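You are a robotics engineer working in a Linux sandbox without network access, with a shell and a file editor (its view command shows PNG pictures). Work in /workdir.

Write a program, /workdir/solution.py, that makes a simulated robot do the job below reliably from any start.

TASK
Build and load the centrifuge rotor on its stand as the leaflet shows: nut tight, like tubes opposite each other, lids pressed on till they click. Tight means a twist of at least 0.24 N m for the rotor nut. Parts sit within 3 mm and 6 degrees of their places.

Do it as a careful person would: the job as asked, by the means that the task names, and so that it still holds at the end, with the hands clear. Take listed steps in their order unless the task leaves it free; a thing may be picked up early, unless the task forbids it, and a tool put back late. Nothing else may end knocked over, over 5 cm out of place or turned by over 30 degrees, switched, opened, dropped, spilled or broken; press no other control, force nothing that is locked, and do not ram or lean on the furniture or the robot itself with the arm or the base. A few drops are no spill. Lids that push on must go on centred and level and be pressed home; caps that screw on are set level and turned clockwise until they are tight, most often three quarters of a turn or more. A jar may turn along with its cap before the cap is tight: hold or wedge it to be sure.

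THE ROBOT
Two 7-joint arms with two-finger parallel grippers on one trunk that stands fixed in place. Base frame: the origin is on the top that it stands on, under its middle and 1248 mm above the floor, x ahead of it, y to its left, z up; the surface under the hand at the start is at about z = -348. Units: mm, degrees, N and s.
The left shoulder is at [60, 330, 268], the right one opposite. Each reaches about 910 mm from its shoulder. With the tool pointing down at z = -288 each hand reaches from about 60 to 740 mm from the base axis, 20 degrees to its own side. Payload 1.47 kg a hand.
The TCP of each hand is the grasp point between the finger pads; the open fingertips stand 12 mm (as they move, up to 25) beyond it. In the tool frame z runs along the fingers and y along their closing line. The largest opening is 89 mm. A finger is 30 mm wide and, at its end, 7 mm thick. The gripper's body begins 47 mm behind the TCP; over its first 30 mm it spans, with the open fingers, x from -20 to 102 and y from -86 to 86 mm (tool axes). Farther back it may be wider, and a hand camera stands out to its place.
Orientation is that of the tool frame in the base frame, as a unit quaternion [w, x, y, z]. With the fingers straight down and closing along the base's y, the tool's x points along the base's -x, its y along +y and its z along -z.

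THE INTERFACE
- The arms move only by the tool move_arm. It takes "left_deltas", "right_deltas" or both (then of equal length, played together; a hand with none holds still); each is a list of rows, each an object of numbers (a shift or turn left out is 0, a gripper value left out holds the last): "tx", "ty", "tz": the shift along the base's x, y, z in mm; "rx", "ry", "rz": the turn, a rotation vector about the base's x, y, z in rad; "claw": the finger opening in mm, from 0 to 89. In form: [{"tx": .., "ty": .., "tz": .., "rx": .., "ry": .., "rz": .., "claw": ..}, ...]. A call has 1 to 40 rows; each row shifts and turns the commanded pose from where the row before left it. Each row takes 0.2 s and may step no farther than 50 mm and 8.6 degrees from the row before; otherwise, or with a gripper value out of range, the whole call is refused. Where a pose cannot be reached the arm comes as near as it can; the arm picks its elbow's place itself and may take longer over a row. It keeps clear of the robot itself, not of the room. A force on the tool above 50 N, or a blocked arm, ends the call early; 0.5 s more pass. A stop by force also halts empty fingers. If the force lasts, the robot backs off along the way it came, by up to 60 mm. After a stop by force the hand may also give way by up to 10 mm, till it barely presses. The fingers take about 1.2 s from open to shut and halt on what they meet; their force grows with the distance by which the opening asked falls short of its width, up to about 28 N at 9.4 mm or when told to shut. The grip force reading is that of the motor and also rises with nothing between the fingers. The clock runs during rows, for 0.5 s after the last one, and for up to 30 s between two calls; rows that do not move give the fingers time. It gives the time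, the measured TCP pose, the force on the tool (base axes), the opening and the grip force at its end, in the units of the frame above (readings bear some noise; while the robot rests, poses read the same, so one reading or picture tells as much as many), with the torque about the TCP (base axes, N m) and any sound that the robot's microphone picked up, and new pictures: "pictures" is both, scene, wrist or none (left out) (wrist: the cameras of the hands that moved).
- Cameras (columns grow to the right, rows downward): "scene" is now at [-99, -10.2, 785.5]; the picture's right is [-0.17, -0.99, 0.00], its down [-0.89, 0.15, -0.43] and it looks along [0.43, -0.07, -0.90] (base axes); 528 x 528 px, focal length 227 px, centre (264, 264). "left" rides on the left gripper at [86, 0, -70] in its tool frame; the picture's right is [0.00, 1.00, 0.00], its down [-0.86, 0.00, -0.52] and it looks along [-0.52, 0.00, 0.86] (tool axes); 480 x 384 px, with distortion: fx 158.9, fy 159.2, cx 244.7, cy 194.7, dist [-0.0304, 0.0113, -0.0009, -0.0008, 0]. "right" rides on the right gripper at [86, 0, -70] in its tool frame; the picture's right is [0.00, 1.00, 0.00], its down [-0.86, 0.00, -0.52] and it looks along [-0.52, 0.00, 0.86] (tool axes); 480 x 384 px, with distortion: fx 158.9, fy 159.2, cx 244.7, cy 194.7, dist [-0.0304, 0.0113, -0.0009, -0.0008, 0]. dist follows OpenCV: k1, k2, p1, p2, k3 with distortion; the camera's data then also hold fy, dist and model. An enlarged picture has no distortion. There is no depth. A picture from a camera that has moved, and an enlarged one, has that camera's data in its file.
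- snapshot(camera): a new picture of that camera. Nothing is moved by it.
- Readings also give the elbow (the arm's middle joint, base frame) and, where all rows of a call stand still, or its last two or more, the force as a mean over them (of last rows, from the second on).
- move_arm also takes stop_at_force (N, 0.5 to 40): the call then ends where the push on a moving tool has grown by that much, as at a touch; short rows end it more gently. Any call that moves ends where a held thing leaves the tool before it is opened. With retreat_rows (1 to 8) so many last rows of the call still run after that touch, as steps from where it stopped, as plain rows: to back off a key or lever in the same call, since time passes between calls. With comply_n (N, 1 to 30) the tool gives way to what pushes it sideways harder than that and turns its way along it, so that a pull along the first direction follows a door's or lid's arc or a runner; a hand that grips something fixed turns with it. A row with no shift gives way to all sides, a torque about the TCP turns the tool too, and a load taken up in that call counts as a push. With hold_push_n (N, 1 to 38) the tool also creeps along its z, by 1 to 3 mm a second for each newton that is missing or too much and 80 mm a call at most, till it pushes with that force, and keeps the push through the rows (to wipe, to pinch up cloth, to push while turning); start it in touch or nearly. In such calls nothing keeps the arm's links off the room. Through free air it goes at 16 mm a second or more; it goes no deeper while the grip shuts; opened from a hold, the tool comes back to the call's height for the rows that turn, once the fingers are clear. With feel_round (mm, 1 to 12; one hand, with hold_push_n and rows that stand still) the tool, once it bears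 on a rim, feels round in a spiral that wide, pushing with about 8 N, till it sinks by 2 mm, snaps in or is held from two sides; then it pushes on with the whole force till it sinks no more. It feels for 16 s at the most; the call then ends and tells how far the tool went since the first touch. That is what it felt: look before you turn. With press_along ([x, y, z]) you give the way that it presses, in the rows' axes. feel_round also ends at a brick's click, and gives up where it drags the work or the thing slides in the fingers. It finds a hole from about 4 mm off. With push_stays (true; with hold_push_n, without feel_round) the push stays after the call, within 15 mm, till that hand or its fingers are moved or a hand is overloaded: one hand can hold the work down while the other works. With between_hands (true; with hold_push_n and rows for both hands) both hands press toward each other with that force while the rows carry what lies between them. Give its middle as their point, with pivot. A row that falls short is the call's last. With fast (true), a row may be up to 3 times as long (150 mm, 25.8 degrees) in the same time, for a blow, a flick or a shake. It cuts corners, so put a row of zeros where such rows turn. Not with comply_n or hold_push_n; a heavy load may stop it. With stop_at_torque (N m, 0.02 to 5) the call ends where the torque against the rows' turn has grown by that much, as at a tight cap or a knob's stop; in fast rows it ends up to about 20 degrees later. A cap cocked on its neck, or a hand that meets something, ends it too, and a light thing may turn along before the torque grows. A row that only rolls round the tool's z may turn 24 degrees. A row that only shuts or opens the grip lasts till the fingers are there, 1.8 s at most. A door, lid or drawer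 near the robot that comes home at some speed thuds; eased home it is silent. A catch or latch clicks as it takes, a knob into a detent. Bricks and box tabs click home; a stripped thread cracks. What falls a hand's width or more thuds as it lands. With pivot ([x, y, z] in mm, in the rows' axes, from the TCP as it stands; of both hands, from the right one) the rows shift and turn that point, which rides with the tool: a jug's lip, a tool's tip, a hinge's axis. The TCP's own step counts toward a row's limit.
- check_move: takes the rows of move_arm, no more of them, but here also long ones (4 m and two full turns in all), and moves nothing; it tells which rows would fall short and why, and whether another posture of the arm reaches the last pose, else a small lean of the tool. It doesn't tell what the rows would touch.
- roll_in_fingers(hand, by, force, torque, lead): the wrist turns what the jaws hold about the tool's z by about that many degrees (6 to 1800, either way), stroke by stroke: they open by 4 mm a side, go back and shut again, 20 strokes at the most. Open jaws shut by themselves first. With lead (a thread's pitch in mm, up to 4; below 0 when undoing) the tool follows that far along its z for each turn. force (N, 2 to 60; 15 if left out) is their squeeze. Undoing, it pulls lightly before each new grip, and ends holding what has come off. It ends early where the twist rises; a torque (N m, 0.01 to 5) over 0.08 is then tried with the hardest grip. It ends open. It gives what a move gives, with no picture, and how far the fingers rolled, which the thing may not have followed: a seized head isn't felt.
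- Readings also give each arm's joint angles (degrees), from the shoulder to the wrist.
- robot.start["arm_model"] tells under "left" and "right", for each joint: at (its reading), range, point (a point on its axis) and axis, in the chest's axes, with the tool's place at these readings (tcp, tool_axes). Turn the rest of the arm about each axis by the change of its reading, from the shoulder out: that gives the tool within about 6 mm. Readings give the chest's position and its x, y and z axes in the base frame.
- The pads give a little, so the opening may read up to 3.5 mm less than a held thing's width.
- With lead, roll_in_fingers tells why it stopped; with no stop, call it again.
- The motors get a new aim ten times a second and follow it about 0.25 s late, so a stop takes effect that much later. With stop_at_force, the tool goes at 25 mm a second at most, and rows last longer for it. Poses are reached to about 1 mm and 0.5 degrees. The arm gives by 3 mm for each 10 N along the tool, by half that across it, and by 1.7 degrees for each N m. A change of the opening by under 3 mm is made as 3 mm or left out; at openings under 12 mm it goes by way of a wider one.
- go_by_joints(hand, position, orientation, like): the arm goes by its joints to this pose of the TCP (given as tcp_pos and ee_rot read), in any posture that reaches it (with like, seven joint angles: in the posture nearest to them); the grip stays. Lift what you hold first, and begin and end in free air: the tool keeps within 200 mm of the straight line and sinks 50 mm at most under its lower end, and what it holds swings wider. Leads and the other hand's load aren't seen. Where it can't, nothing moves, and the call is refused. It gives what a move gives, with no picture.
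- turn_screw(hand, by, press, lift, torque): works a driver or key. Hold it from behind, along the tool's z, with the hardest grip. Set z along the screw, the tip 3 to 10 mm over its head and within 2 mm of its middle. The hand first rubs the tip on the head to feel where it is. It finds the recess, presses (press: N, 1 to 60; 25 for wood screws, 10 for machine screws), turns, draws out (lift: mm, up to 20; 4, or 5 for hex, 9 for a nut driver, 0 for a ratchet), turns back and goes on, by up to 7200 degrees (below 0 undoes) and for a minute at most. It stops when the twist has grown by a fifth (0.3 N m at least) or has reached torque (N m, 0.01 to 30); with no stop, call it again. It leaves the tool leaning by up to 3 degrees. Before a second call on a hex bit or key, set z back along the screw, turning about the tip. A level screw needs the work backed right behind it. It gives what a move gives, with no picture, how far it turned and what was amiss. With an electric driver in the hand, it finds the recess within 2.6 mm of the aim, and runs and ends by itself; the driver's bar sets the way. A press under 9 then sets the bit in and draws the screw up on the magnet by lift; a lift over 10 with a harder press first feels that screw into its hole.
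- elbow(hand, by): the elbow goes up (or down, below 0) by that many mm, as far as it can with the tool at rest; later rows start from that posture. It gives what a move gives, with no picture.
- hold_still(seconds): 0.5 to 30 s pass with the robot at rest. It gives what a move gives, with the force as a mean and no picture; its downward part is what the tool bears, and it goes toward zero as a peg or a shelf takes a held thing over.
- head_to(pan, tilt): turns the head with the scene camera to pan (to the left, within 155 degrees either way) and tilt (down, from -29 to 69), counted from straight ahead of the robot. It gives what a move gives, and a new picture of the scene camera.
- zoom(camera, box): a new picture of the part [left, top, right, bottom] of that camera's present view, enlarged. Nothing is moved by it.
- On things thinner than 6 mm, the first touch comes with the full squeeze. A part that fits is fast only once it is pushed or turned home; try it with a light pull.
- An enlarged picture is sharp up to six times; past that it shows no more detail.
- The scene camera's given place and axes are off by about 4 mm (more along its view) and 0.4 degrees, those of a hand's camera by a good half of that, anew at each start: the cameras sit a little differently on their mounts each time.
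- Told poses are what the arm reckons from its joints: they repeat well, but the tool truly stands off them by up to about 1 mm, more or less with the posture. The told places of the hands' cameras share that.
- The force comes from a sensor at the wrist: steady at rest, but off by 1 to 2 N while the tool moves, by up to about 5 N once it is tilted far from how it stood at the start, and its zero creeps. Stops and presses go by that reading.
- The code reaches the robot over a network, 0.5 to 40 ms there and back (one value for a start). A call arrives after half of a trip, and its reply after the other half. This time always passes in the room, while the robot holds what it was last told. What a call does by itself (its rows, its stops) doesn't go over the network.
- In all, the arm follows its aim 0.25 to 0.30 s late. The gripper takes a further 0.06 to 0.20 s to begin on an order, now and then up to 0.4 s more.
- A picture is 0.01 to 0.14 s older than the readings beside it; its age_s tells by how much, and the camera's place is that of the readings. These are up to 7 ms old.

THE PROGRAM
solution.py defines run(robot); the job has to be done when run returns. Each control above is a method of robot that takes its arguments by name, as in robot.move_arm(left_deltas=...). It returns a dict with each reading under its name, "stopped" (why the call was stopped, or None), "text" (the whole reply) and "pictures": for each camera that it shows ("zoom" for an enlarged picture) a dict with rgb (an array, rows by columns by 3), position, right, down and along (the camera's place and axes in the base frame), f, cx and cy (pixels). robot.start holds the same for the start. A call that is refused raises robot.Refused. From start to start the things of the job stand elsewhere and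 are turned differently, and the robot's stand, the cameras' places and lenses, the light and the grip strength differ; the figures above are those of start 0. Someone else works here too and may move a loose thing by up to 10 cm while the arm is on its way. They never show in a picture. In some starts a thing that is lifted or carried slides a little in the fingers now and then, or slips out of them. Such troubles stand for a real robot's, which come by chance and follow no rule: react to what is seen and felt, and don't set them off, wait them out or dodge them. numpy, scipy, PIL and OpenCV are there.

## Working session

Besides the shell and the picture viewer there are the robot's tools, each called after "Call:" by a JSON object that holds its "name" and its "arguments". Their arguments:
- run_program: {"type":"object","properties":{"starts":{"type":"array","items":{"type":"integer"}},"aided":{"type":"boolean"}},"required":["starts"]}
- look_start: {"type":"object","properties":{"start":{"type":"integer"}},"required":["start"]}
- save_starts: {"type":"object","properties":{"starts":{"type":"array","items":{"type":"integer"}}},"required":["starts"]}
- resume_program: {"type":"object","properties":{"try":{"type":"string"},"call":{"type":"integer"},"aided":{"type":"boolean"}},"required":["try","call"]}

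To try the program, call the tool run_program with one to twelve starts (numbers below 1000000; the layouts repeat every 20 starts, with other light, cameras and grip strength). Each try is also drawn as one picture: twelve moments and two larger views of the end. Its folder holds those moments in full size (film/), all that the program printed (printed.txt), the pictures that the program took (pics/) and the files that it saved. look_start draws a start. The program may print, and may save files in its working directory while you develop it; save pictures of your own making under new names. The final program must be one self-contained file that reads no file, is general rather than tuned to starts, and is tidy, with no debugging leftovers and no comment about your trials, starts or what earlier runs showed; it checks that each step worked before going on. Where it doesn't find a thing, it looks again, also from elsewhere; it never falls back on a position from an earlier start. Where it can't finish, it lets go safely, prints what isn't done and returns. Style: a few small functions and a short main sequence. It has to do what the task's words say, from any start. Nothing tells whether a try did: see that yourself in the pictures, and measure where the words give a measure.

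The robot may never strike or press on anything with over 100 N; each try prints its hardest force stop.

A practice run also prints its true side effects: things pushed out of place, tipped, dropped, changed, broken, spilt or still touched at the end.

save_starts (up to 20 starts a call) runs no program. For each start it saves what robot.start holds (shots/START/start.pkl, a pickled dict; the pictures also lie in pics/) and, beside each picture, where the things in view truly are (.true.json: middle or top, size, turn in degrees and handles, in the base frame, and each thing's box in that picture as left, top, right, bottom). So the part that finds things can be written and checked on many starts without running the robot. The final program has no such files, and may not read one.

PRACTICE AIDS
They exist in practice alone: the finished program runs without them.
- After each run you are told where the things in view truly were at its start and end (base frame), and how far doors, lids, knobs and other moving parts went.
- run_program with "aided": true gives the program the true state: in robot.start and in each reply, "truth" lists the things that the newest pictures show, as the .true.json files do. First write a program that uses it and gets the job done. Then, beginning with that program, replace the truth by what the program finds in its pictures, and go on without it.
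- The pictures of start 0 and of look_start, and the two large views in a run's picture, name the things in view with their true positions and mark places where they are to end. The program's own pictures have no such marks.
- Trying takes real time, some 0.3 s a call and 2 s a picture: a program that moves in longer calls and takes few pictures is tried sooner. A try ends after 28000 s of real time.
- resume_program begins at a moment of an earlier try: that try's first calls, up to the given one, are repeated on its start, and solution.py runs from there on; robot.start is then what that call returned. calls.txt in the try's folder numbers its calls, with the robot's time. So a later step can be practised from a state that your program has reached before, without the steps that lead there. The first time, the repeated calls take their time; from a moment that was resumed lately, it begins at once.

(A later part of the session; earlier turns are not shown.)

View /workdir/view/a.png

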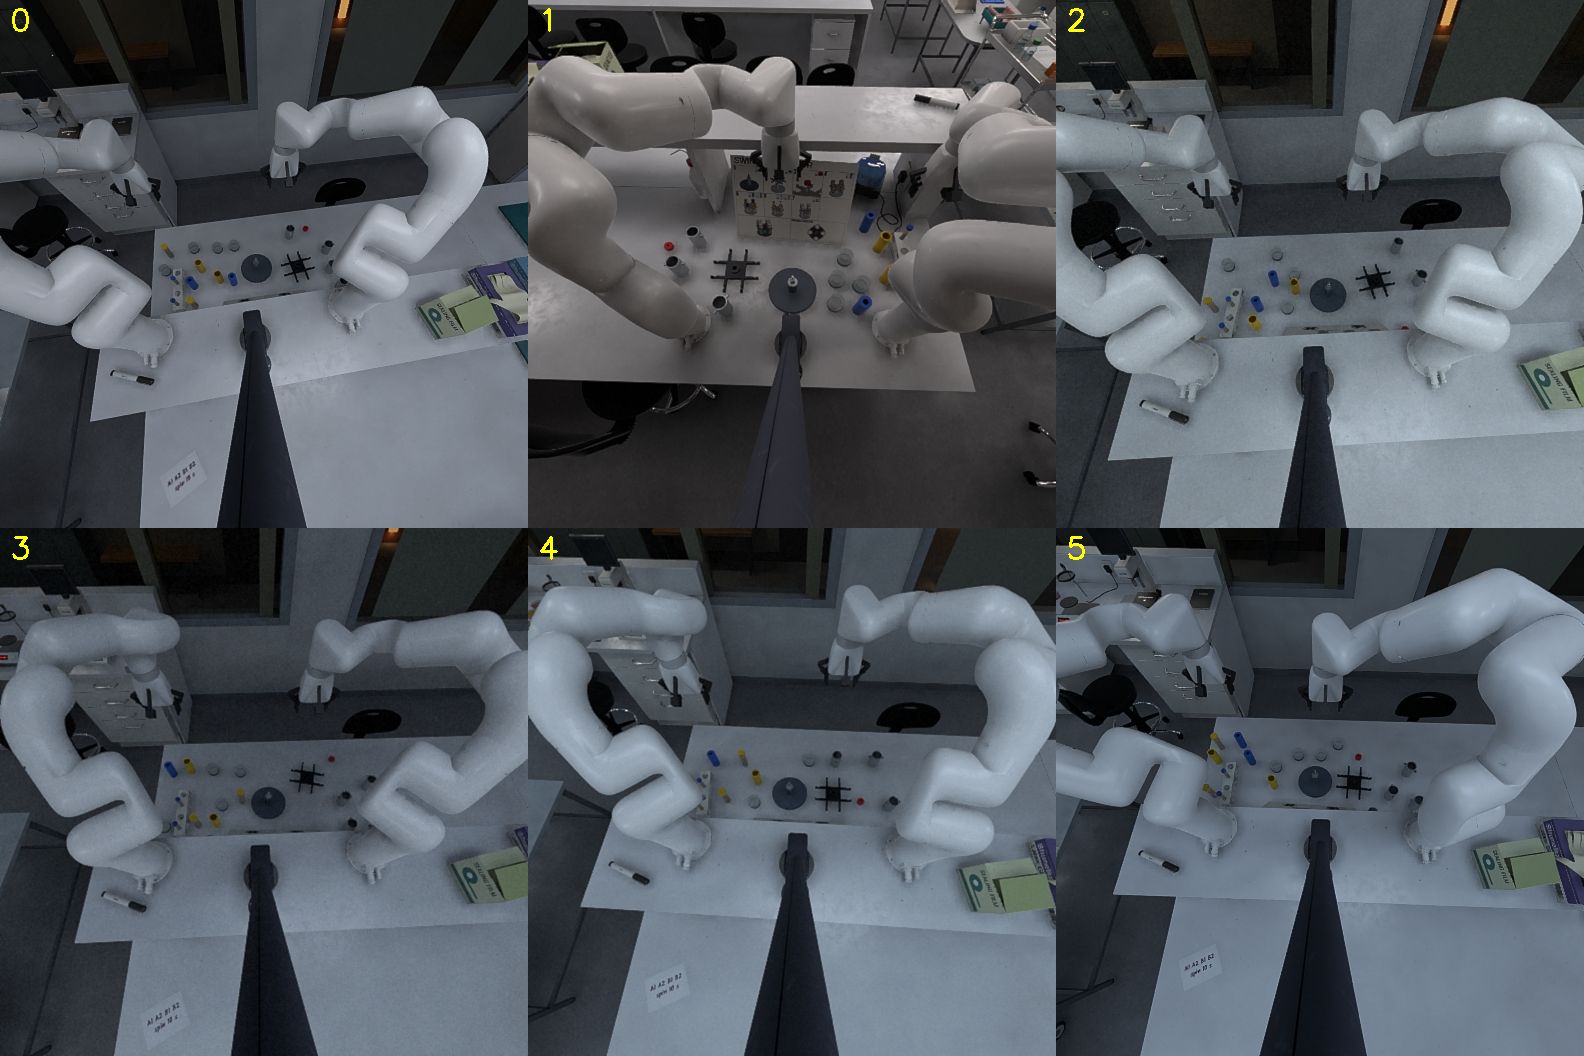

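View /workdir/view/b.png

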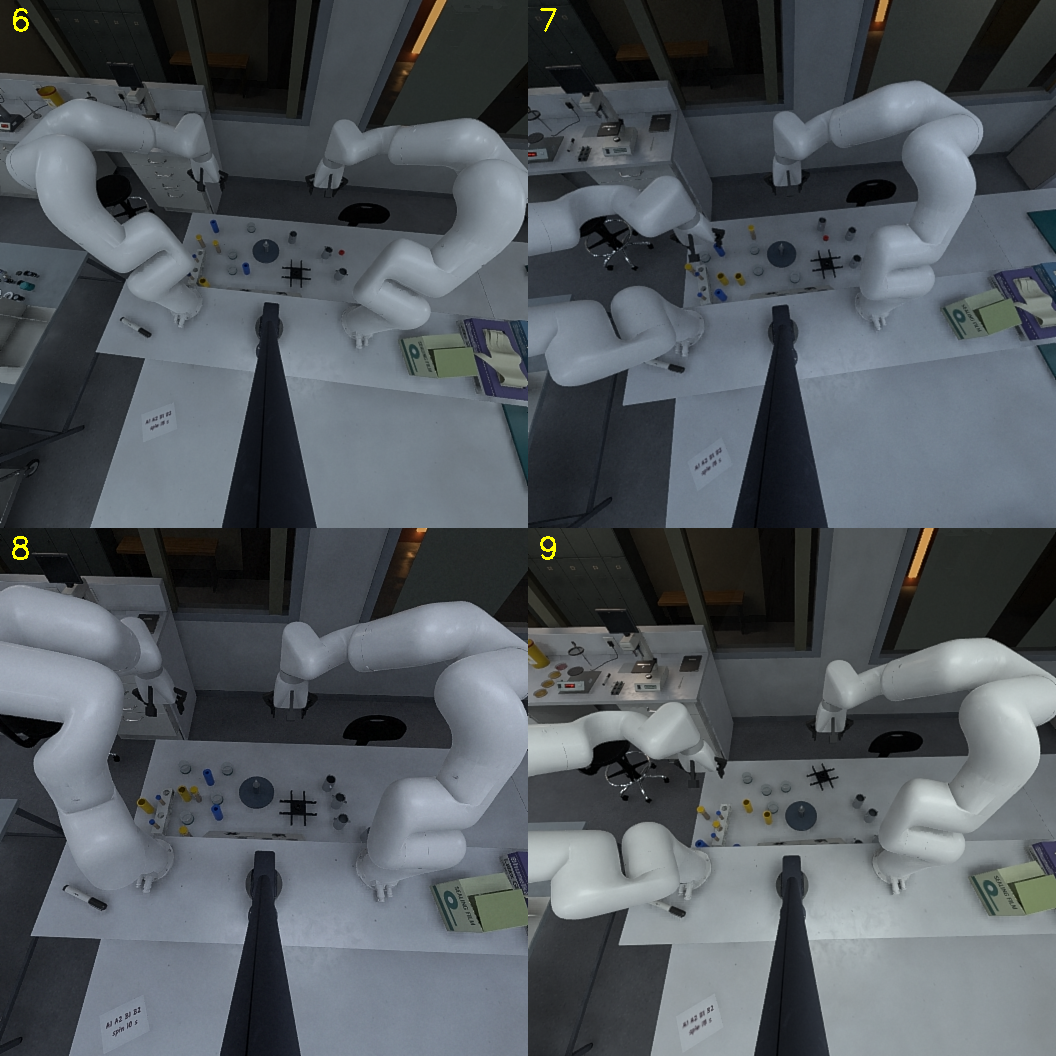

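```bash
cd /workdir; cat > solution.py <<'E'
import numpy as np
def run(robot):
    r=robot.move_arm(left_deltas=[{"ty":40}]*6)
    print(r['text'])
    r=robot.zoom(camera='scene',box=[195,140,335,250]); print(r['text'])
    r=robot.zoom(camera='scene',box=[200,145,270,215])
    r=robot.zoom(camera='scene',box=[260,145,330,215])
    r=robot.zoom(camera='scene',box=[200,185,270,255])
    r=robot.zoom(camera='scene',box=[260,185,330,255])
    r=robot.zoom(camera='scene',box=[130,210,250,330])
    r=robot.zoom(camera='scene',box=[220,240,310,330])
    r=robot.zoom(camera='scene',box=[290,200,410,320])
    print({k:{a:(b if a!='rgb' else b.shape) for a,b in v.items()} for k,v in r['pictures'].items()})
    print(r.keys())
E
```

```text
(no output)
```

Call:
{"name": "run_program", "arguments": {"starts": [1], "aided": true}}

```text
start 1: the program ran to its end; ended at 2 s after 9 calls; force stops 0; side effects: none; picture: runs/003_start1/film.png
truly, at the start (base frame, mm): rotor stand middle [186.0, -1.0, 64.0], turned -83.0 degrees; rotor yoke middle [257.0, 210.0, 14.0], turned -90.0 degrees; wide bore adapter middle [237.0, -336.0, 48.0], turned -176.0 degrees; wide culture tube middle [217.0, -488.0, 58.0], turned 121.0 degrees; rotor bucket middle [111.0, 225.0, 44.0], turned -119.0 degrees; slim bore adapter middle [122.0, -228.0, 48.0], turned 61.0 degrees; slim culture tube middle [274.0, -405.0, 65.0], turned -90.0 degrees; rotor bucket middle [370.0, 365.0, 44.0], turned 170.0 degrees; wide bore adapter middle [365.0, -329.0, 48.0], turned 27.0 degrees; wide culture tube middle [297.0, -492.0, 58.0], turned 29.0 degrees; rotor bucket middle [247.0, 407.0, 44.0], turned 5.0 degrees; slim bore adapter middle [457.0, -285.0, 48.0], turned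 -53.0 degrees; slim culture tube middle [386.0, -405.0, 65.0], turned -90.0 degrees; rotor nut middle [349.0, 480.0, 10.0], turned -111.0 degrees; bucket lid middle [138.0, -149.0, 27.0], turned -75.0 degrees; bucket lid middle [208.0, -243.0, 27.0], turned 111.0 degrees
truly, at the end (base frame, mm): rotor stand middle [186.0, -1.0, 64.0], turned -83.0 degrees; rotor yoke middle [257.0, 210.0, 14.0], turned -90.0 degrees; wide bore adapter middle [237.0, -336.0, 48.0], turned -176.0 degrees; wide culture tube middle [217.0, -488.0, 58.0], turned 121.0 degrees; rotor bucket middle [111.0, 225.0, 44.0], turned -119.0 degrees; slim bore adapter middle [122.0, -228.0, 48.0], turned 61.0 degrees; slim culture tube middle [274.0, -405.0, 65.0], turned -90.0 degrees; rotor bucket middle [370.0, 365.0, 44.0], turned 170.0 degrees; wide bore adapter middle [365.0, -329.0, 48.0], turned 27.0 degrees; wide culture tube middle [297.0, -492.0, 58.0], turned 29.0 degrees; rotor bucket middle [247.0, 407.0, 44.0], turned 5.0 degrees; slim bore adapter middle [457.0, -285.0, 48.0], turned -53.0 degrees; slim culture tube middle [386.0, -405.0, 65.0], turned -90.0 degrees; rotor nut middle [349.0, 480.0, 10.0], turned -111.0 degrees; bucket lid middle [138.0, -149.0, 27.0], turned -75.0 degrees; bucket lid middle [208.0, -243.0, 27.0], turned 111.0 degrees
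time: 1.8
left_tcp_pos: [461.2, 279.4, 270.6]
left_ee_rot: [0.0, 0.0, 1.0, -0.001]
left_ft_force: [-0.3, -0.2, -0.1]
left_torque: [0.03, -0.04, -0.01]
left_width: 88.8
left_finger_force: 0.0
left_joint angles: [15.1, -14.1, -7.3, 124.5, -1.7, 69.5, -171.4]
left_elbow: [42.0, 341.9, 565.0]
right_tcp_pos: [422.8, -407.3, 251.6]
right_ee_rot: [0.0, 0.0, 1.0, 0.0]
right_ft_force: [-0.1, 0.1, 0.0]
right_torque: [-0.01, -0.02, 0.0]
right_width: 88.8
right_finger_force: 0.1
right_joint angles: [-59.7, -27.4, 41.1, 132.3, 18.8, 70.0, 151.4]
right_elbow: [40.0, -225.8, 545.9]
left joints allow a turn about the tool's z of: [0.0, -360.0]
chest position: [-0.0, -0.2, 268.2]
chest axes: [[1.0, 0.0001, 0.0], [-0.0001, 1.0, 0.0], [0.0, 0.0, 1.0]]
head pan, tilt: [1.6, 63.8]
3.77 times; it has an f, cx and cy of its own
{'zoom': {'position': array([-97.4,   1.8, 786.2]), 'right': array([ 0.0287, -0.9996,  0.    ]), 'down': array([-0.897 , -0.0258, -0.4413]), 'along': array([ 0.4411,  0.0127, -0.8973]), 'f': 1021.9, 'cx': -114.4, 'cy': 281.6, 'age_s': 0.03, 'rgb': (528, 528, 3)}}
dict_keys(['stopped', 'text', '4.40 times; it has an f, cx and cy of its own', 'truth', 'pictures'])
```

Call:
{"name": "save_starts", "arguments": {"starts": [10,11,12,13,14,15,16,17,18,19]}}

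```text
shots/10: start.pkl, pics/000_scene.true.json, pics/000_right.true.json, pics/000_left.true.json
shots/11: start.pkl, pics/000_scene.true.json, pics/000_right.true.json, pics/000_left.true.json
shots/12: start.pkl, pics/000_scene.true.json, pics/000_right.true.json, pics/000_left.true.json
shots/13: start.pkl, pics/000_scene.true.json, pics/000_right.true.json, pics/000_left.true.json
shots/14: start.pkl, pics/000_scene.true.json, pics/000_right.true.json, pics/000_left.true.json
shots/15: start.pkl, pics/000_scene.true.json, pics/000_right.true.json, pics/000_left.true.json
shots/16: start.pkl, pics/000_scene.true.json, pics/000_right.true.json, pics/000_left.true.json
shots/17: start.pkl, pics/000_scene.true.json, pics/000_right.true.json, pics/000_left.true.json
shots/18: start.pkl, pics/000_scene.true.json, pics/000_right.true.json, pics/000_left.true.json
shots/19: start.pkl, pics/000_scene.true.json, pics/000_right.true.json, pics/000_left.true.json
```

```bash
cd /workdir; ls -R runs/003_start1 | head -50; cat runs/003_start1/calls.txt; python3 -c "
import pickle, numpy as np, cv2, json, glob
ims=[]
for s in range(10,20):
    d=pickle.load(open(f'shots/{s}/start.pkl','rb'))
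    im=d['pictures']['scene']['rgb'].copy()
    cv2.putText(im,str(s),(10,30),0,1,(255,255,0),2)
    ims.append(im)
    print(s,d['left_tcp_pos'],d['right_tcp_pos'],d['head pan, tilt'],d['pictures']['scene']['position'],d['pictures']['scene']['f'],d['pictures']['left']['f'], d['chest position'])
    th={}
    for c in ['scene','left','right']:
        for t in json.load(open(f'shots/{s}/pics/000_{c}.true.json'))['things']:
            th[(t['name'],tuple(t['centre']))]=t
    print('    ','; '.join(f\"{k[0].replace('culture ','').replace('rotor ','').replace('bore ','').replace('bucket lid','lid')} {k[1][0]:.0f},{k[1][1]:.0f},{th[k]['foot_top_z'][0]:.0f}\" for k in sorted(th)))
cv2.imwrite('view/a.png',np.vstack([np.hstack(ims[0:3]),np.hstack(ims[3:6])])[:,:,::-1])
cv2.imwrite('view/b.png',np.vstack([np.hstack(ims[6:8]),np.hstack(ims[8:10])])[:,:,::-1])
z=[cv2.imread(f) for f in sorted(glob.glob('runs/003_start1/pics/*zoom*.png'))]
print([a.shape for a in z])
cv2.imwrite('view/c.png',np.vstack([np.hstack(z[1:3]),np.hstack(z[3:5])]))
cv2.imwrite('view/d.png',np.hstack(z[5:8]))
"
```

```text
runs/003_start1:
calls.txt
film
film.png
pics
printed.txt
solution.py

runs/003_start1/film:
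00_0s.png
01_0s.png
02_0s.png
03_0s.png
04_0s.png
05_0s.png
06_2s.png
07_2s.png
08_2s.png
09_2s.png
10_2s.png
11_2s.png

runs/003_start1/pics:
000_left.json
000_left.png
000_right.json
000_right.png
000_scene.json
000_scene.png
002_zoom.json
002_zoom.png
003_zoom.json
003_zoom.png
004_zoom.json
004_zoom.png
005_zoom.json
005_zoom.png
006_zoom.json
006_zoom.png
007_zoom.json
007_zoom.png
008_zoom.json
008_zoom.png
009_zoom.json
009_zoom.png
1 1.8 s move_arm
2 1.8 s zoom
3 1.9 s zoom
4 1.9 s zoom
5 1.9 s zoom
6 2.0 s zoom
7 2.0 s zoom
8 2.0 s zoom
9 2.1 s zoom
10 [536.2, 182.7, 120.1] [575.9, -251.1, 120.2] [-12.3, 61.8] [-96.4 -13.9 788.3] 247.3 158.9 [-0.1, -0.1, 268.1]
     lid 565,217,-348; lid 630,8,-348; bucket 305,-391,-348; bucket 437,-414,-348; bucket 511,-539,-348; nut 572,-323,-348; stand 390,-62,-348; yoke 393,-260,-348; slim adapter 366,287,-348; slim adapter 417,190,-348; slim tube 264,355,-343; slim tube 376,355,-343; wide adapter 328,189,-348; wide adapter 420,115,-348; wide tube 254,277,-348; wide tube 429,292,-348
11 [575.8, 323.3, 120.5] [521.3, -116.1, 119.9] [1.5, 65.2] [-99.    1.6 784.7] 223.9 158.9 [-0.0, -0.1, 268.0]
     lid 552,-52,-348; bucket 203,-332,-348; bucket 248,-440,-348; bucket 413,-433,-348; bucket 599,-268,-348; nut 555,-515,-348; stand 389,-61,-348; yoke 391,-270,-348; slim adapter 438,175,-348; slim adapter 575,292,-348; slim tube 264,355,-343; slim tube 376,355,-343; wide adapter 278,432,-348; wide adapter 641,367,-348; wide tube 336,123,-348; wide tube 362,428,-348
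12 [288.9, 263.8, 119.9] [526.0, -90.4, 119.7] [9.6, 62.2] [-96.2  10.9 788. ] 217.1 158.9 [-0.0, 0.1, 267.9]
     lid 582,140,-348; bucket 219,-317,-348; bucket 320,-312,-348; bucket 371,-459,-348; bucket 431,-373,-348; nut 387,-174,-348; stand 387,11,-348; yoke 551,-215,-348; slim adapter 306,539,-348; slim adapter 420,241,-348; slim tube 260,440,-343; slim tube 371,425,-343; wide adapter 591,212,-348; wide adapter 599,358,-348; wide tube 324,346,-348; wide tube 326,280,-348
13 [515.0, 234.7, 120.1] [603.1, -206.1, 119.4] [-9.7, 64.8] [-99.4 -10.3 785. ] 203.3 158.9 [-0.1, 0.0, 267.8]
     lid 474,81,-348; bucket 254,-417,-348; bucket 347,-455,-348; bucket 500,-530,-348; bucket 588,-73,-348; nut 596,-212,-348; stand 398,-57,-348; yoke 393,-260,-348; slim adapter 357,440,-348; slim adapter 589,13,-348; slim tube 263,368,-343; slim tube 375,372,-343; wide adapter 316,290,-348; wide adapter 590,128,-348; wide tube 456,335,-348; wide tube 546,404,-348
14 [298.5, 253.7, 119.9] [462.7, 13.0, 120.3] [4.3, 64.8] [-98.6   4.6 785.1] 213.6 158.9 [0.1, 0.2, 267.8]
     lid 539,122,-348; bucket 238,-436,-348; bucket 338,-333,-348; bucket 526,-340,-348; bucket 628,-213,-348; nut 539,-105,-348; stand 387,43,-348; yoke 393,-160,-348; slim adapter 189,333,-348; slim adapter 447,312,-348; slim tube 264,455,-343; slim tube 376,455,-343; wide adapter 261,313,-348; wide adapter 519,31,-348; wide tube 257,545,-348; wide tube 636,257,-348
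15 [364.3, 285.0, 119.8] [617.3, -122.7, 120.1] [6.3, 60.3] [-93.5   7.3 790.2] 245.0 158.9 [0.2, -0.1, 268.0]
     lid 373,323,-348; lid 540,168,-348; bucket 248,-366,-348; bucket 603,-339,-348; bucket 669,-128,-348; nut 441,-412,-348; stand 382,31,-348; yoke 384,-174,-348; slim adapter 549,451,-348; slim adapter 621,442,-348; slim tube 255,439,-343; slim tube 367,444,-343; wide adapter 201,539,-348; wide adapter 366,218,-348; wide tube 433,175,-348; wide tube 638,347,-348
16 [293.3, 259.0, 119.7] [493.9, -7.0, 120.0] [2.5, 61.9] [-95.    2.8 788.3] 231.5 158.9 [0.1, 0.1, 268.1]
     lid 654,260,-348; bucket 205,-253,-348; bucket 225,-455,-348; bucket 360,-333,-348; bucket 450,-427,-348; nut 556,-291,-348; stand 384,34,-348; yoke 377,-177,-348; slim adapter 280,315,-348; slim adapter 553,137,-348; slim tube 261,498,-343; slim tube 364,452,-343; wide adapter 195,339,-348; wide adapter 407,206,-348; wide tube 543,517,-348; wide tube 567,437,-348
17 [454.3, 469.3, 120.6] [531.8, -47.9, 119.6] [-14.4, 65.5] [-101.3  -15.1  784.3] 203.9 158.9 [-0.1, 0.2, 268.0]
     lid 406,100,-348; bucket 284,-574,-348; bucket 343,-209,-348; bucket 464,-240,-348; bucket 585,-282,-348; nut 364,-347,-348; stand 388,-34,-348; yoke 553,-537,-348; slim adapter 317,274,-348; slim adapter 467,254,-348; slim tube 264,348,-343; slim tube 376,347,-343; wide adapter 546,-10,-348; wide adapter 649,257,-348; wide tube 494,177,-348; wide tube 566,419,-348
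18 [540.2, 345.4, 119.8] [526.2, -189.0, 119.9] [0.3, 65.4] [-9.930e+01  3.000e-01  7.844e+02] 218.1 158.9 [0.0, -0.0, 268.1]
     lid 404,220,-348; lid 539,10,-348; lid 617,202,-348; bucket 255,-209,-348; bucket 296,-323,-348; bucket 563,-335,-348; nut 475,-376,-348; stand 377,59,-348; yoke 452,-177,-348; slim adapter 380,305,-348; slim adapter 450,345,-348; slim tube 378,424,-343; wide adapter 385,508,-348; wide adapter 556,497,-348; wide tube 315,535,-348; wide tube 325,220,-348
19 [282.7, 271.1, 120.2] [531.8, -48.3, 120.0] [5.5, 63.0] [-96.6   6.2 787. ] 268.5 158.9 [0.0, 0.1, 268.1]
     lid 511,312,-348; bucket 395,-181,-348; bucket 406,-89,-348; bucket 458,-378,-348; bucket 631,-347,-348; nut 301,-214,-348; stand 520,108,-348; yoke 601,-125,-348; slim adapter 561,380,-348; slim adapter 672,246,-348; slim tube 320,488,-343; slim tube 430,505,-343; wide adapter 263,392,-348; wide adapter 492,379,-348; wide tube 498,243,-348; wide tube 515,589,-348
[(528, 528, 3), (528, 528, 3), (528, 528, 3), (528, 528, 3), (528, 528, 3), (528, 528, 3), (528, 528, 3), (528, 528, 3)]
```

View /workdir/view/c.png

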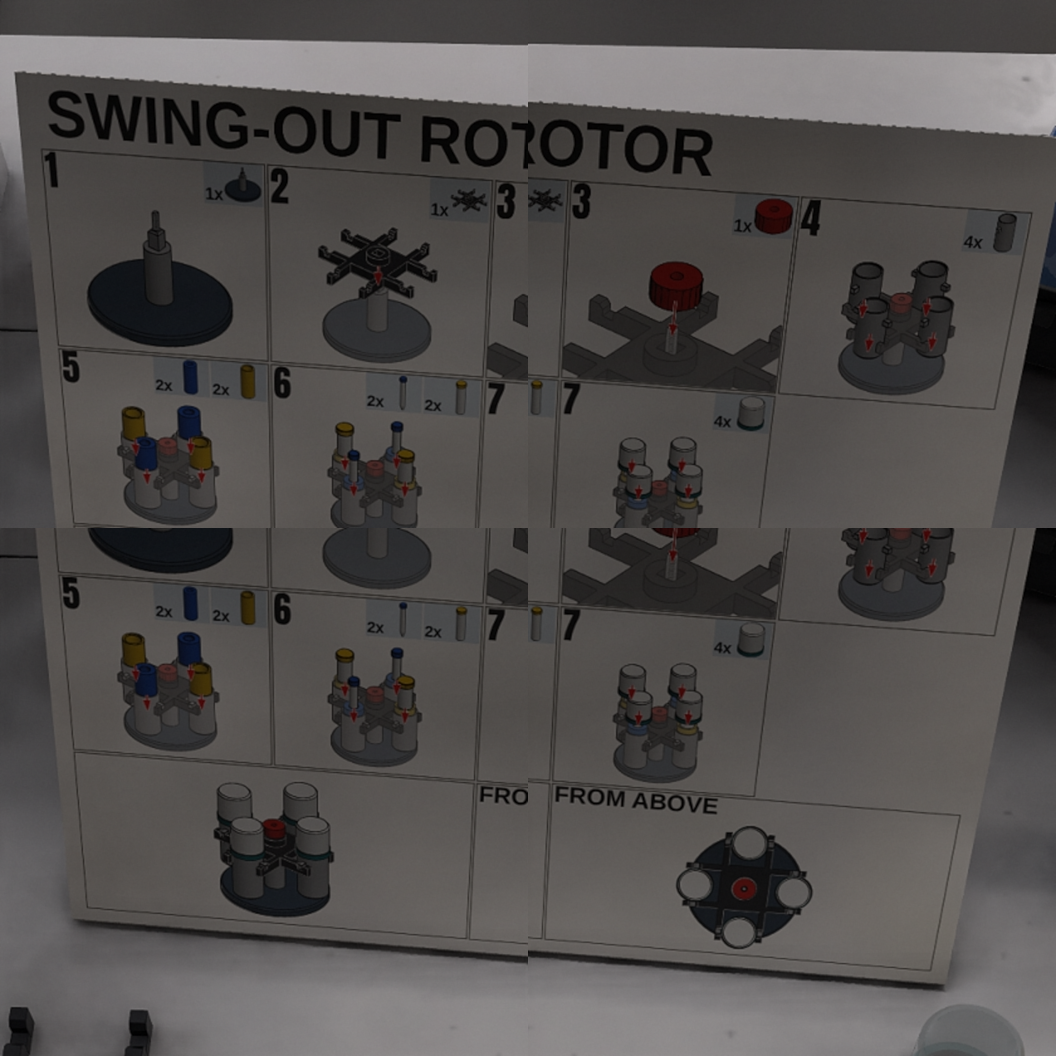

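View /workdir/view/d.png

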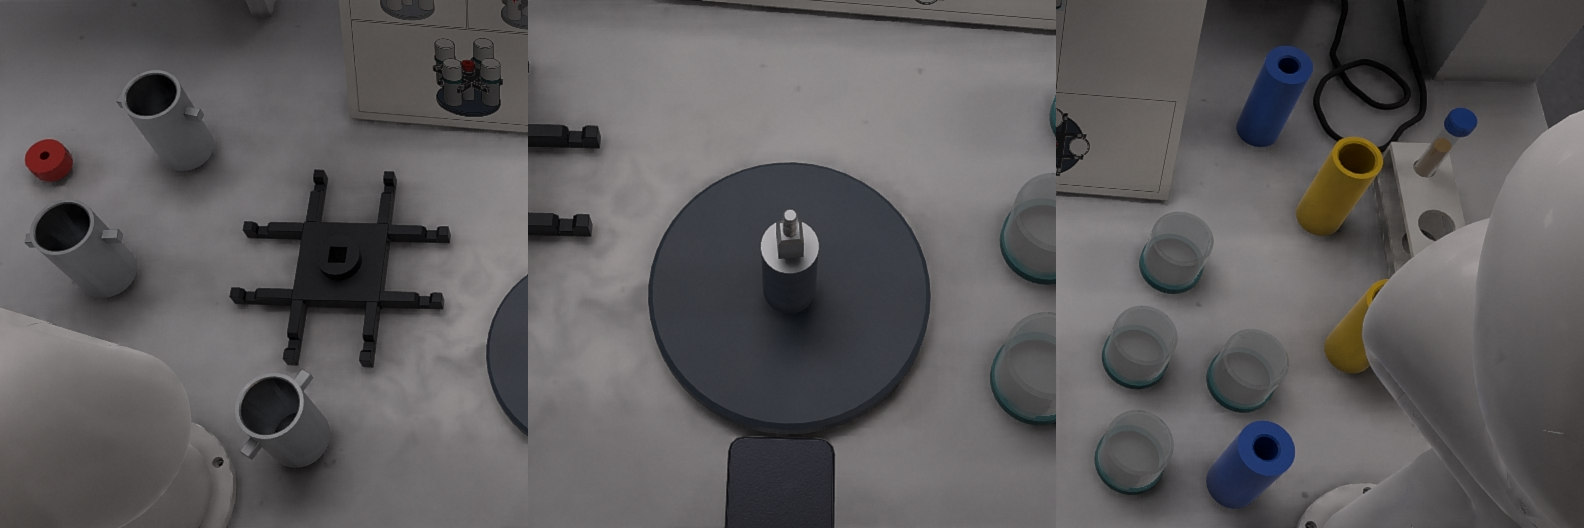

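View /workdir/view/a.png

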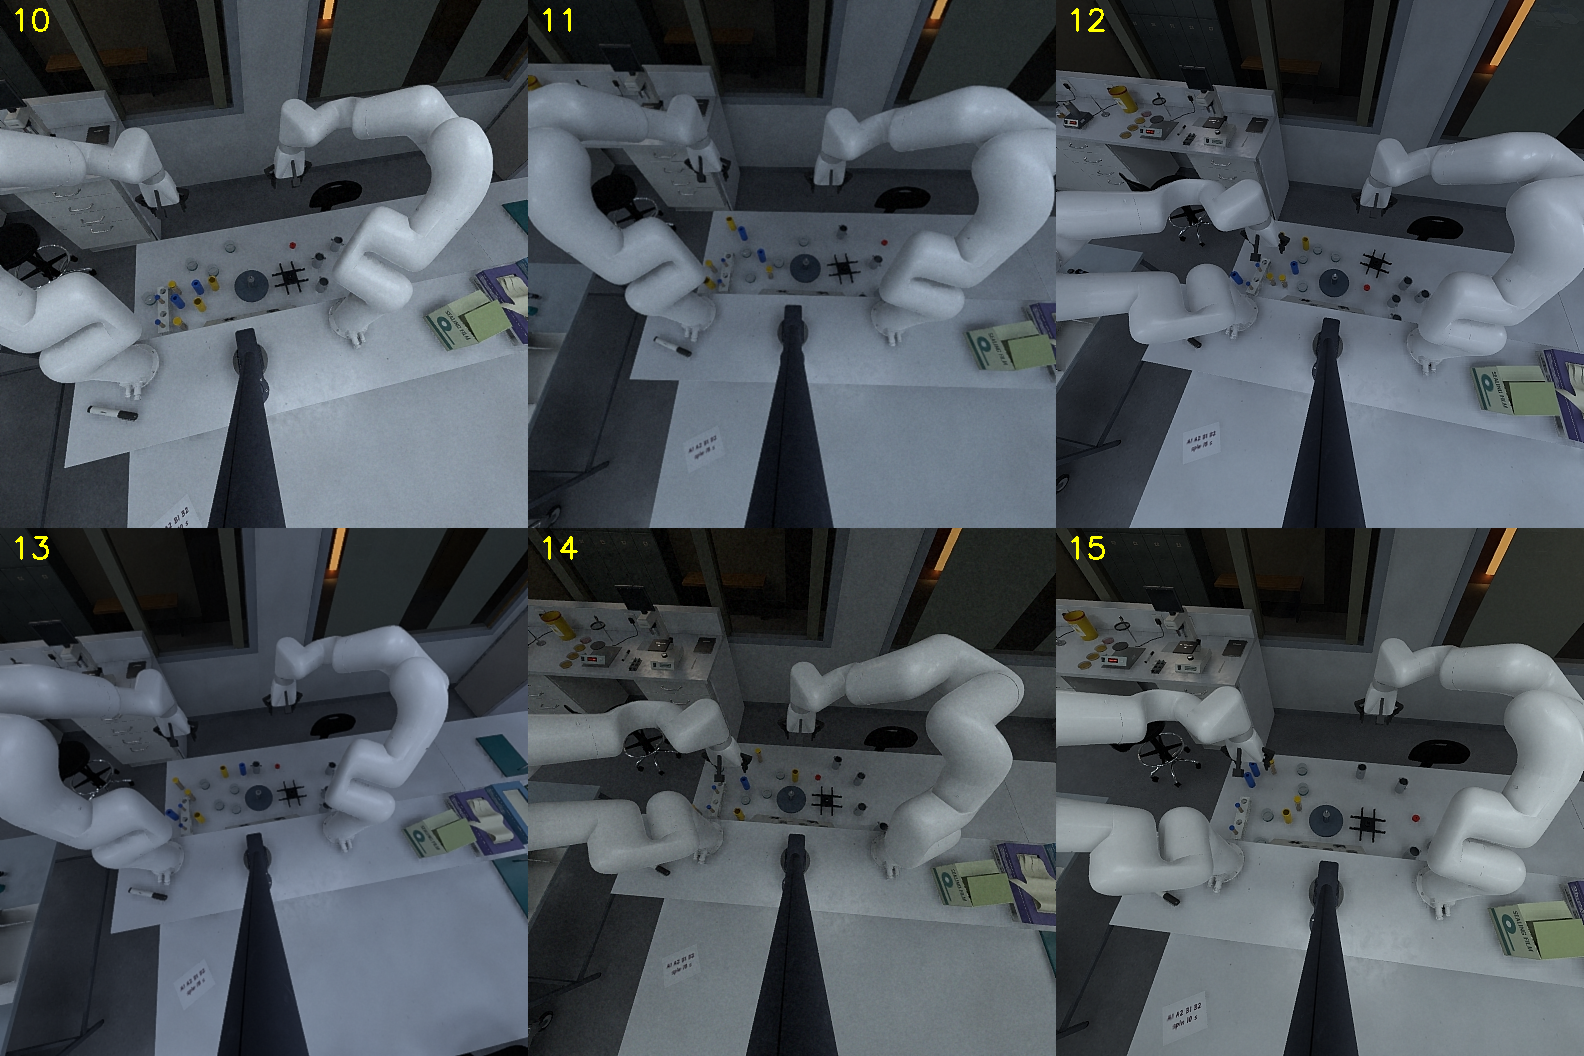

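View /workdir/view/b.png

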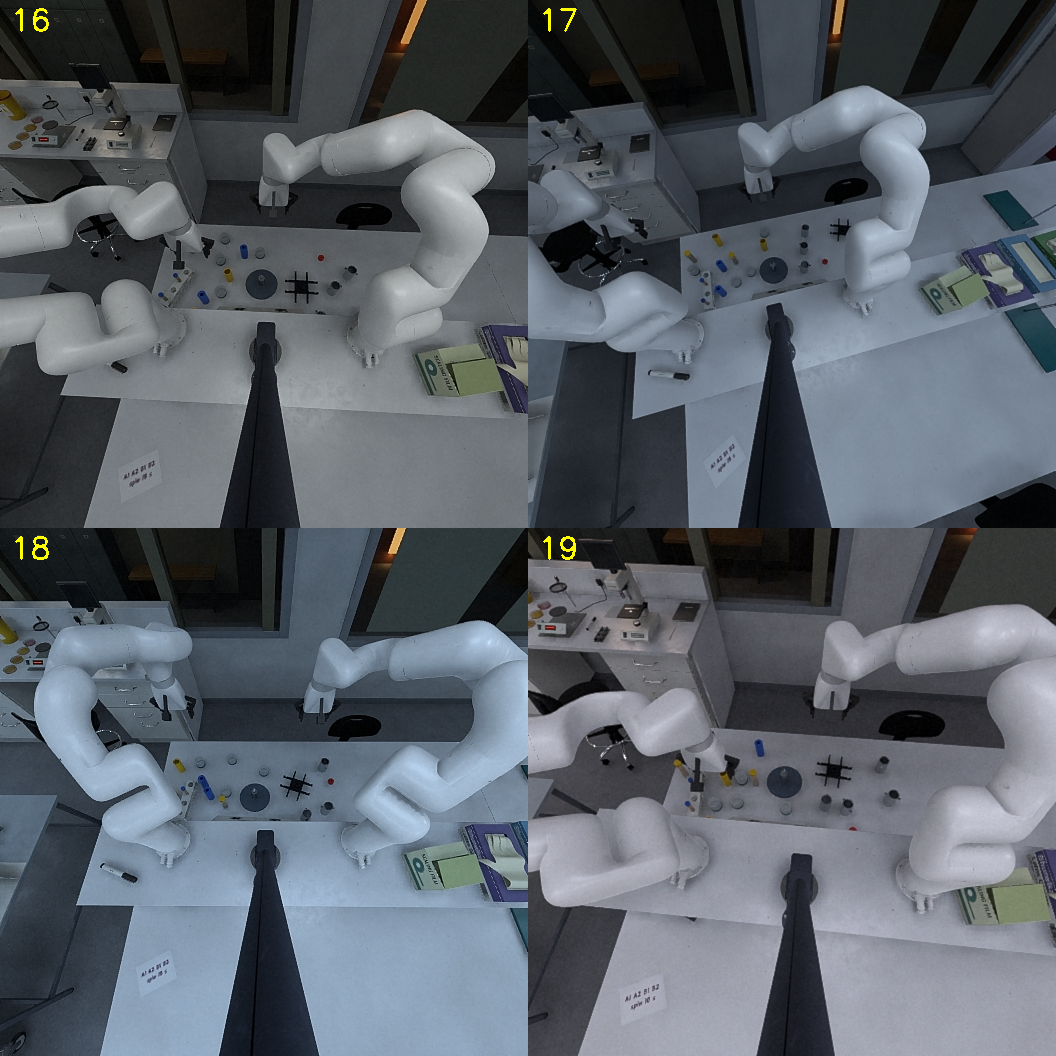

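```bash
cd /workdir
cat > base.py <<'E'
import numpy as np, cv2, pickle
from scipy.spatial.transform import Rotation as Rot
def down(yaw, tilt=0):
    c,s=np.cos(np.radians(yaw)),np.sin(np.radians(yaw))
    return np.array([[c,s,0],[s,-c,0],[0,0,-1.]])@Rot.from_euler('y',tilt,degrees=True).as_matrix()
def quat(R):
    q=Rot.from_matrix(R).as_quat(); return [float(q[3]),*map(float,q[:3])]
class H:
    def __init__(s,robot,side):
        s.r=robot; s.side=side; s.up(robot.start)
    def up(s,r):
        s.last=r
        if s.side+'_tcp_pos' in r:
            s.p=np.array(r[s.side+'_tcp_pos']); q=r[s.side+'_ee_rot']; s.R=Rot.from_quat([*q[1:],q[0]]).as_matrix()
            s.q=np.array(r[s.side+'_joint angles'])
        return r
    def rows(s,p,R,step=40,via=None):
        d=np.array(p)-s.p; w=Rot.from_matrix(R@s.R.T).as_rotvec() if via is None else via
        n=int(max(1,np.ceil(np.linalg.norm(d)/step),np.ceil(np.degrees(np.linalg.norm(w))/8)))
        return [dict(zip(('tx','ty','tz','rx','ry','rz'),map(float,[*d/n,*w/n])))]*n
    def go(s,p,R=None,step=40,**k):
        rows=s.rows(p,s.R if R is None else R,step)
        for i in range(0,len(rows),40): r=s.mv(rows[i:i+40],**k)
        return r
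    def mv(s,rows,**k):
        r=s.up(s.r.move_arm(**{s.side+'_deltas':rows},**k))
        if r['stopped']: print('STOP',r['stopped'])
        return r
    def cam(s):
        return s.p+s.R@[86,0,-70], s.R@np.array([[0,1,0],[-.857,0,-.515],[-.515,0,.857]]).T
    def look(s,X,rad,name=None):
        c,M=s.cam(); v=M.T@(np.array(X)-c); u=244.7+158.9*v[0]/v[2]; w=194.7+159.2*v[1]/v[2]
        h=max(32,158.9*rad/v[2])
        r=s.r.zoom(camera=s.side,box=[float(u-h*1.25),float(w-h),float(u+h*1.25),float(w+h)])
        z=r['pictures']['zoom']; z['tcp']=s.p.copy(); z['R']=s.R.copy(); z['side']=s.side
        if name: pickle.dump(z,open(name+'.pkl','wb'))
        return z
    def aim(s,X,dist,yaw,tilt=0):
        R=down(yaw,tilt); c=np.array(X)-dist*(R@[-.515,0,.857])
        s.go(c-R@[86,0,-70],R)
E
cat base.py > solution.py; cat >> solution.py <<'E'
def run(robot):
    R=H(robot,'right'); L=H(robot,'left')
    r=R.go([560,-191,50],down(100)); print(r['text'])
    r=R.go([560,-191,0],down(0),pictures='wrist'); print(r['text'])
    r=L.go([560,339,50],down(-100)); 
    r=L.go([560,339,0],down(0),pictures='wrist'); print(r['text'])
    r=R.go([560,-250,-50],down(0,-35),pictures='wrist'); print(r['text'])
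    z=R.r.zoom(camera='right',box=[120,100,360,292]); print(z['text'],{a:(b if a!='rgb' else b.shape) for a,b in z['pictures']['zoom'].items()})
    r=L.go([560,300,-50],down(0,-35),pictures='wrist')
    L.go([560,339,0],down(0))
    R.go([560,-191,0],down(0))
    for nm,X,d,rad in [('stand',[415,-56,-240],230,40),('yoke',[387,-281,-330],300,100),('yokec',[387,-281,-330],230,45),('bucket',[588,-275,-290],250,60),('nut',[621,-382,-338],230,30)]:
        for yaw in (-40,50):
            R.aim(X,d,yaw); print(nm,R.p,R.q); R.look(X,rad,f'{nm}{yaw}')
    R.go([500,-300,0],down(0))
    for nm,X,d,rad in [('lid',[566,48,-321],250,45),('ws',[376,146,-290],270,65),('sl',[351,75,-290],270,65),('rack',[320,355,-290],300,100),('wt',[567,405,-290],270,70)]:
        for yaw in (-50,40):
            L.aim(X,d,yaw); print(nm,L.p,L.q); L.look(X,rad,f'{nm}{yaw}')
E
```

```text
(no output)
```

Call:
{"name": "run_program", "arguments": {"starts": [0], "aided": true}}

```text
start 0: the program ran to its end; ended at 78 s after 50 calls; force stops 0; side effects: none; picture: runs/005_start0/film.png
truly, at the start (base frame, mm): rotor stand middle [415.0, -56.0, -284.0], turned 84.0 degrees; rotor yoke middle [387.0, -281.0, -334.0], turned 97.0 degrees; rotor bucket middle [459.0, -458.0, -304.0], turned -177.0 degrees; wide bore adapter middle [453.0, 238.0, -300.0], turned -165.0 degrees; wide culture tube middle [256.0, 280.0, -290.0], turned -38.0 degrees; rotor bucket middle [340.0, -445.0, -304.0], turned 60.0 degrees; slim bore adapter middle [351.0, 75.0, -300.0], turned 170.0 degrees; slim culture tube middle [376.0, 355.0, -283.0], turned 90.0 degrees; rotor bucket middle [588.0, -275.0, -304.0], turned 78.0 degrees; wide bore adapter middle [376.0, 146.0, -300.0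], turned -7.0 degrees; wide culture tube middle [567.0, 405.0, -290.0], turned 161.0 degrees; rotor bucket middle [241.0, -471.0, -304.0], turned -164.0 degrees; slim bore adapter middle [364.0, 282.0, -300.0], turned -20.0 degrees; slim culture tube middle [264.0, 355.0, -283.0], turned 90.0 degrees; rotor nut middle [621.0, -382.0, -338.0], turned -141.0 degrees; bucket lid middle [566.0, 48.0, -321.0], turned -149.0 degrees
truly, at the end (base frame, mm): rotor stand middle [415.0, -56.0, -284.0], turned 84.0 degrees; rotor yoke middle [387.0, -281.0, -334.0], turned 97.0 degrees; rotor bucket middle [459.0, -458.0, -304.0], turned -177.0 degrees; wide bore adapter middle [453.0, 238.0, -300.0], turned -165.0 degrees; wide culture tube middle [256.0, 280.0, -290.0], turned -38.0 degrees; rotor bucket middle [340.0, -445.0, -304.0], turned 60.0 degrees; slim bore adapter middle [351.0, 75.0, -300.0], turned 170.0 degrees; slim culture tube middle [376.0, 355.0, -283.0], turned 90.0 degrees; rotor bucket middle [588.0, -275.0, -304.0], turned 78.0 degrees; wide bore adapter middle [376.0, 146.0, -300.0], turned -7.0 degrees; wide culture tube middle [567.0, 405.0, -290.0], turned 161.0 degrees; rotor bucket middle [241.0, -471.0, -304.0], turned -164.0 degrees; slim bore adapter middle [364.0, 282.0, -300.0], turned -20.0 degrees; slim culture tube middle [264.0, 355.0, -283.0], turned 90.0 degrees; rotor nut middle [621.0, -382.0, -338.0], turned -141.0 degrees; bucket lid middle [566.0, 48.0, -321.0], turned -149.0 degrees
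.5]
time: 13.4
left_tcp_pos: [559.6, 339.7, -0.4]
left_ee_rot: [0.001, 1.0, -0.002, 0.0]
left_ft_force: [0.1, -0.1, 0.1]
left_torque: [0.02, 0.02, 0.0]
left_width: 88.7
left_finger_force: 0.1
left_joint angles: [-12.1, 28.4, 10.7, 121.5, -9.8, 30.9, 5.6]
left_elbow: [243.0, 359.1, 500.9]
right_tcp_pos: [560.1, -249.8, -49.9]
right_ee_rot: [0.0, 0.954, 0.001, -0.301]
right_ft_force: [-0.2, 0.3, 0.2]
right_torque: [0.0, -0.05, 0.01]
right_width: 88.7
right_finger_force: 0.1
right_joint angles: [-7.3, 62.3, 22.0, 72.5, -14.0, 83.4, 15.5]
right_elbow: [342.0, -346.2, 360.9]
right joints allow a turn about the tool's z of: [180.0, -210.0]
chest position: [-0.1, 0.0, 268.0]
chest axes: [[1.0, 0.0, 0.0], [0.0, 1.0, 0.0], [0.0, 0.0, 1.0]]
head pan, tilt: [-9.6, 64.5]
1.96 times; it has an f, cx and cy of its own {'position': array([ 668.8, -249. ,  -41.9]), 'right': array([ 3.1e-03, -1.0e+00, -3.0e-04]), 'down': array([-0.4012, -0.0015,  0.916 ]), 'along': array([-0.916 , -0.0027, -0.4012]), 'f': 311.5, 'cx': 248.9, 'cy': 188.9, 'age_s': 0.029, 'rgb': (384, 480, 3)}
stand [ 440.8  -76.6 -113.3] [ 23.1  42.3   7.5 125.4 -21.4  13.7  89.8]
stand [ 435.1  -30.  -113.3] [ 11.   48.4  23.5 117.7 -47.4  23.6  21.7]
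yoke [ 439.1 -325.6 -143.6] [ -4.7  42.9  -0.3 137.7 -29.5  -0.6  64.7]
yoke [ 431.7 -228.3 -142.6] [ -3.7  44.7   8.8 132.2 -63.    7.1  15. ]
yokec [ 410.9 -301.5 -202.1] [  6.3  55.   -7.2 135.3 -30.8 -11.7  72.5]
yokec [ 407.9 -256.1 -203.4] [ 14.8  57.  -12.9 128.1 -67.3 -11.8  24.4]
bucket [ 620.  -302.9 -145.8] [ -9.5  58.5  11.9  98.1 -23.3  25.8  58.1]
bucket [ 614.9 -241.7 -145.7] [-16.4  63.   26.5  95.6 -47.1  32.9 -11.7]
nut [ 646.3 -402.5 -210.6] [-18.1  73.1  12.1  81.1 -24.3  28.5  47. ]
nut [ 641.8 -356.4 -210.4] [-24.8  75.8  25.1  82.1 -48.5  33.  -25. ]
lid [ 593.4   14.6 -176.9] [ 18.8  72.1  14.9  76.  -25.5  35.2  -5.2]
lid [ 598.2   75.1 -176.2] [25.  66.5  0.3 85.7 -0.3 27.5 65.3]
ws [ 410.2  106.2 -128.7] [ 20.5  42.4   6.1 131.7 -36.4   7.1  11.2]
ws [ 415.7  179.8 -128.9] [ 22.4  39.9   0.7 139.7   2.1   0.   60.8]
sl [ 385.1   34.2 -129. ] [ 28.8  44.2   8.4 127.  -34.5  10.6  18.9]
sl [ 390.8  109.6 -128.4] [ 33.7  40.4   0.4 137.3   3.    2.1  71.1]
rack [ 364.1  301.8 -102.9] [  3.8  31.8  -8.9 152.2 -50.8  -6.   -3.4]
rack [ 372.6  399.5 -103.7] [-13.6  31.4  -2.1 153.3 -13.5  -4.8  38.5]
wt [ 600.6  364.9 -128.2] [-26.3  56.3  21.9 103.  -39.7  28.7 -27.8]
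wt [ 607.7  439.3 -128.9] [-18.1  54.7   6.6 100.5 -12.8  25.7  37.2]
```

```bash
cd /workdir; ls runs/005_start0 runs/005_start0/pics | tr '\n' ' '; cat > mont.py <<'E'
import sys,cv2,pickle,numpy as np
def load(f):
    if f.endswith('.pkl'): return pickle.load(open(f,'rb'))['rgb'][:,:,::-1].copy()
    return cv2.imread(f)
def mont(ims,n,out,gain=1):
    h=max(i.shape[0] for i in ims); w=max(i.shape[1] for i in ims)
    ims=[np.pad(i,((0,h-i.shape[0]),(0,w-i.shape[1]),(0,0))) for i in ims]
    while len(ims)%n: ims.append(np.zeros_like(ims[0]))
    m=np.vstack([np.hstack(ims[i:i+n]) for i in range(0,len(ims),n)])
    if gain!=1: m=(255*(m/255.)**(1/gain)).astype(np.uint8)
    cv2.imwrite(out,m)
if __name__=='__main__':
    mont([load(f) for f in sys.argv[3:]],int(sys.argv[1]),'view/m.png',float(sys.argv[2]))
E
cd runs/005_start0; python3 -c "
import sys,glob; sys.path.insert(0,'/workdir')
from mont import *
f=[x for x in sorted(glob.glob('pics/*.png')) if 'zoom' not in x and '000' not in x]; print(f)
mont([load(x) for x in f],2,'/workdir/view/a.png',1.3)
mont([load(f'{n}{y}.pkl') for y in (-40,50) for n in ['stand','yoke','yokec']],3,'/workdir/view/b.png',1.5)
mont([load(f) for f in ['bucket-40.pkl','bucket50.pkl','nut50.pkl','lid40.pkl','ws40.pkl','sl40.pkl','rack40.pkl','rack-50.pkl','wt40.pkl']],3,'/workdir/view/c.png',1.3)
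"
```

```text
runs/005_start0: bucket-40.pkl bucket50.pkl calls.txt film film.png lid-50.pkl lid40.pkl nut-40.pkl nut50.pkl pics printed.txt rack-50.pkl rack40.pkl sl-50.pkl sl40.pkl solution.py stand-40.pkl stand50.pkl ws-50.pkl ws40.pkl wt-50.pkl wt40.pkl yoke-40.pkl yoke50.pkl yokec-40.pkl yokec50.pkl  runs/005_start0/pics: 000_left.json 000_left.png 000_right.json 000_right.png 000_scene.json 000_scene.png 002_right.json 002_right.png 005_left.json 005_left.png 007_right.json 007_right.png 008_zoom.json 008_zoom.png 009_left.json 009_left.png 014_zoom.json 014_zoom.png 016_zoom.json 016_zoom.png 019_zoom.json 019_zoom.png 021_zoom.json 021_zoom.png 024_zoom.json 024_zoom.png 026_zoom.json 026_zoom.png 029_zoom.json 029_zoom.png 031_zoom.json 031_zoom.png 034_zoom.json 034_zoom.png 036_zoom.json 036_zoom.png 040_zoom.json 040_zoom.png 043_zoom.json 043_zoom.png 045_zoom.json 045_zoom.png 048_zoom.json 048_zoom.png 050_zoom.json 050_zoom.png 053_zoom.json 053_zoom.png 055_zoom.json 055_zoom.png 058_zoom.json 058_zoom.png 060_zoom.json 060_zoom.png 063_zoom.json 063_zoom.png ['pics/002_right.png', 'pics/005_left.png', 'pics/007_right.png', 'pics/009_left.png']
```

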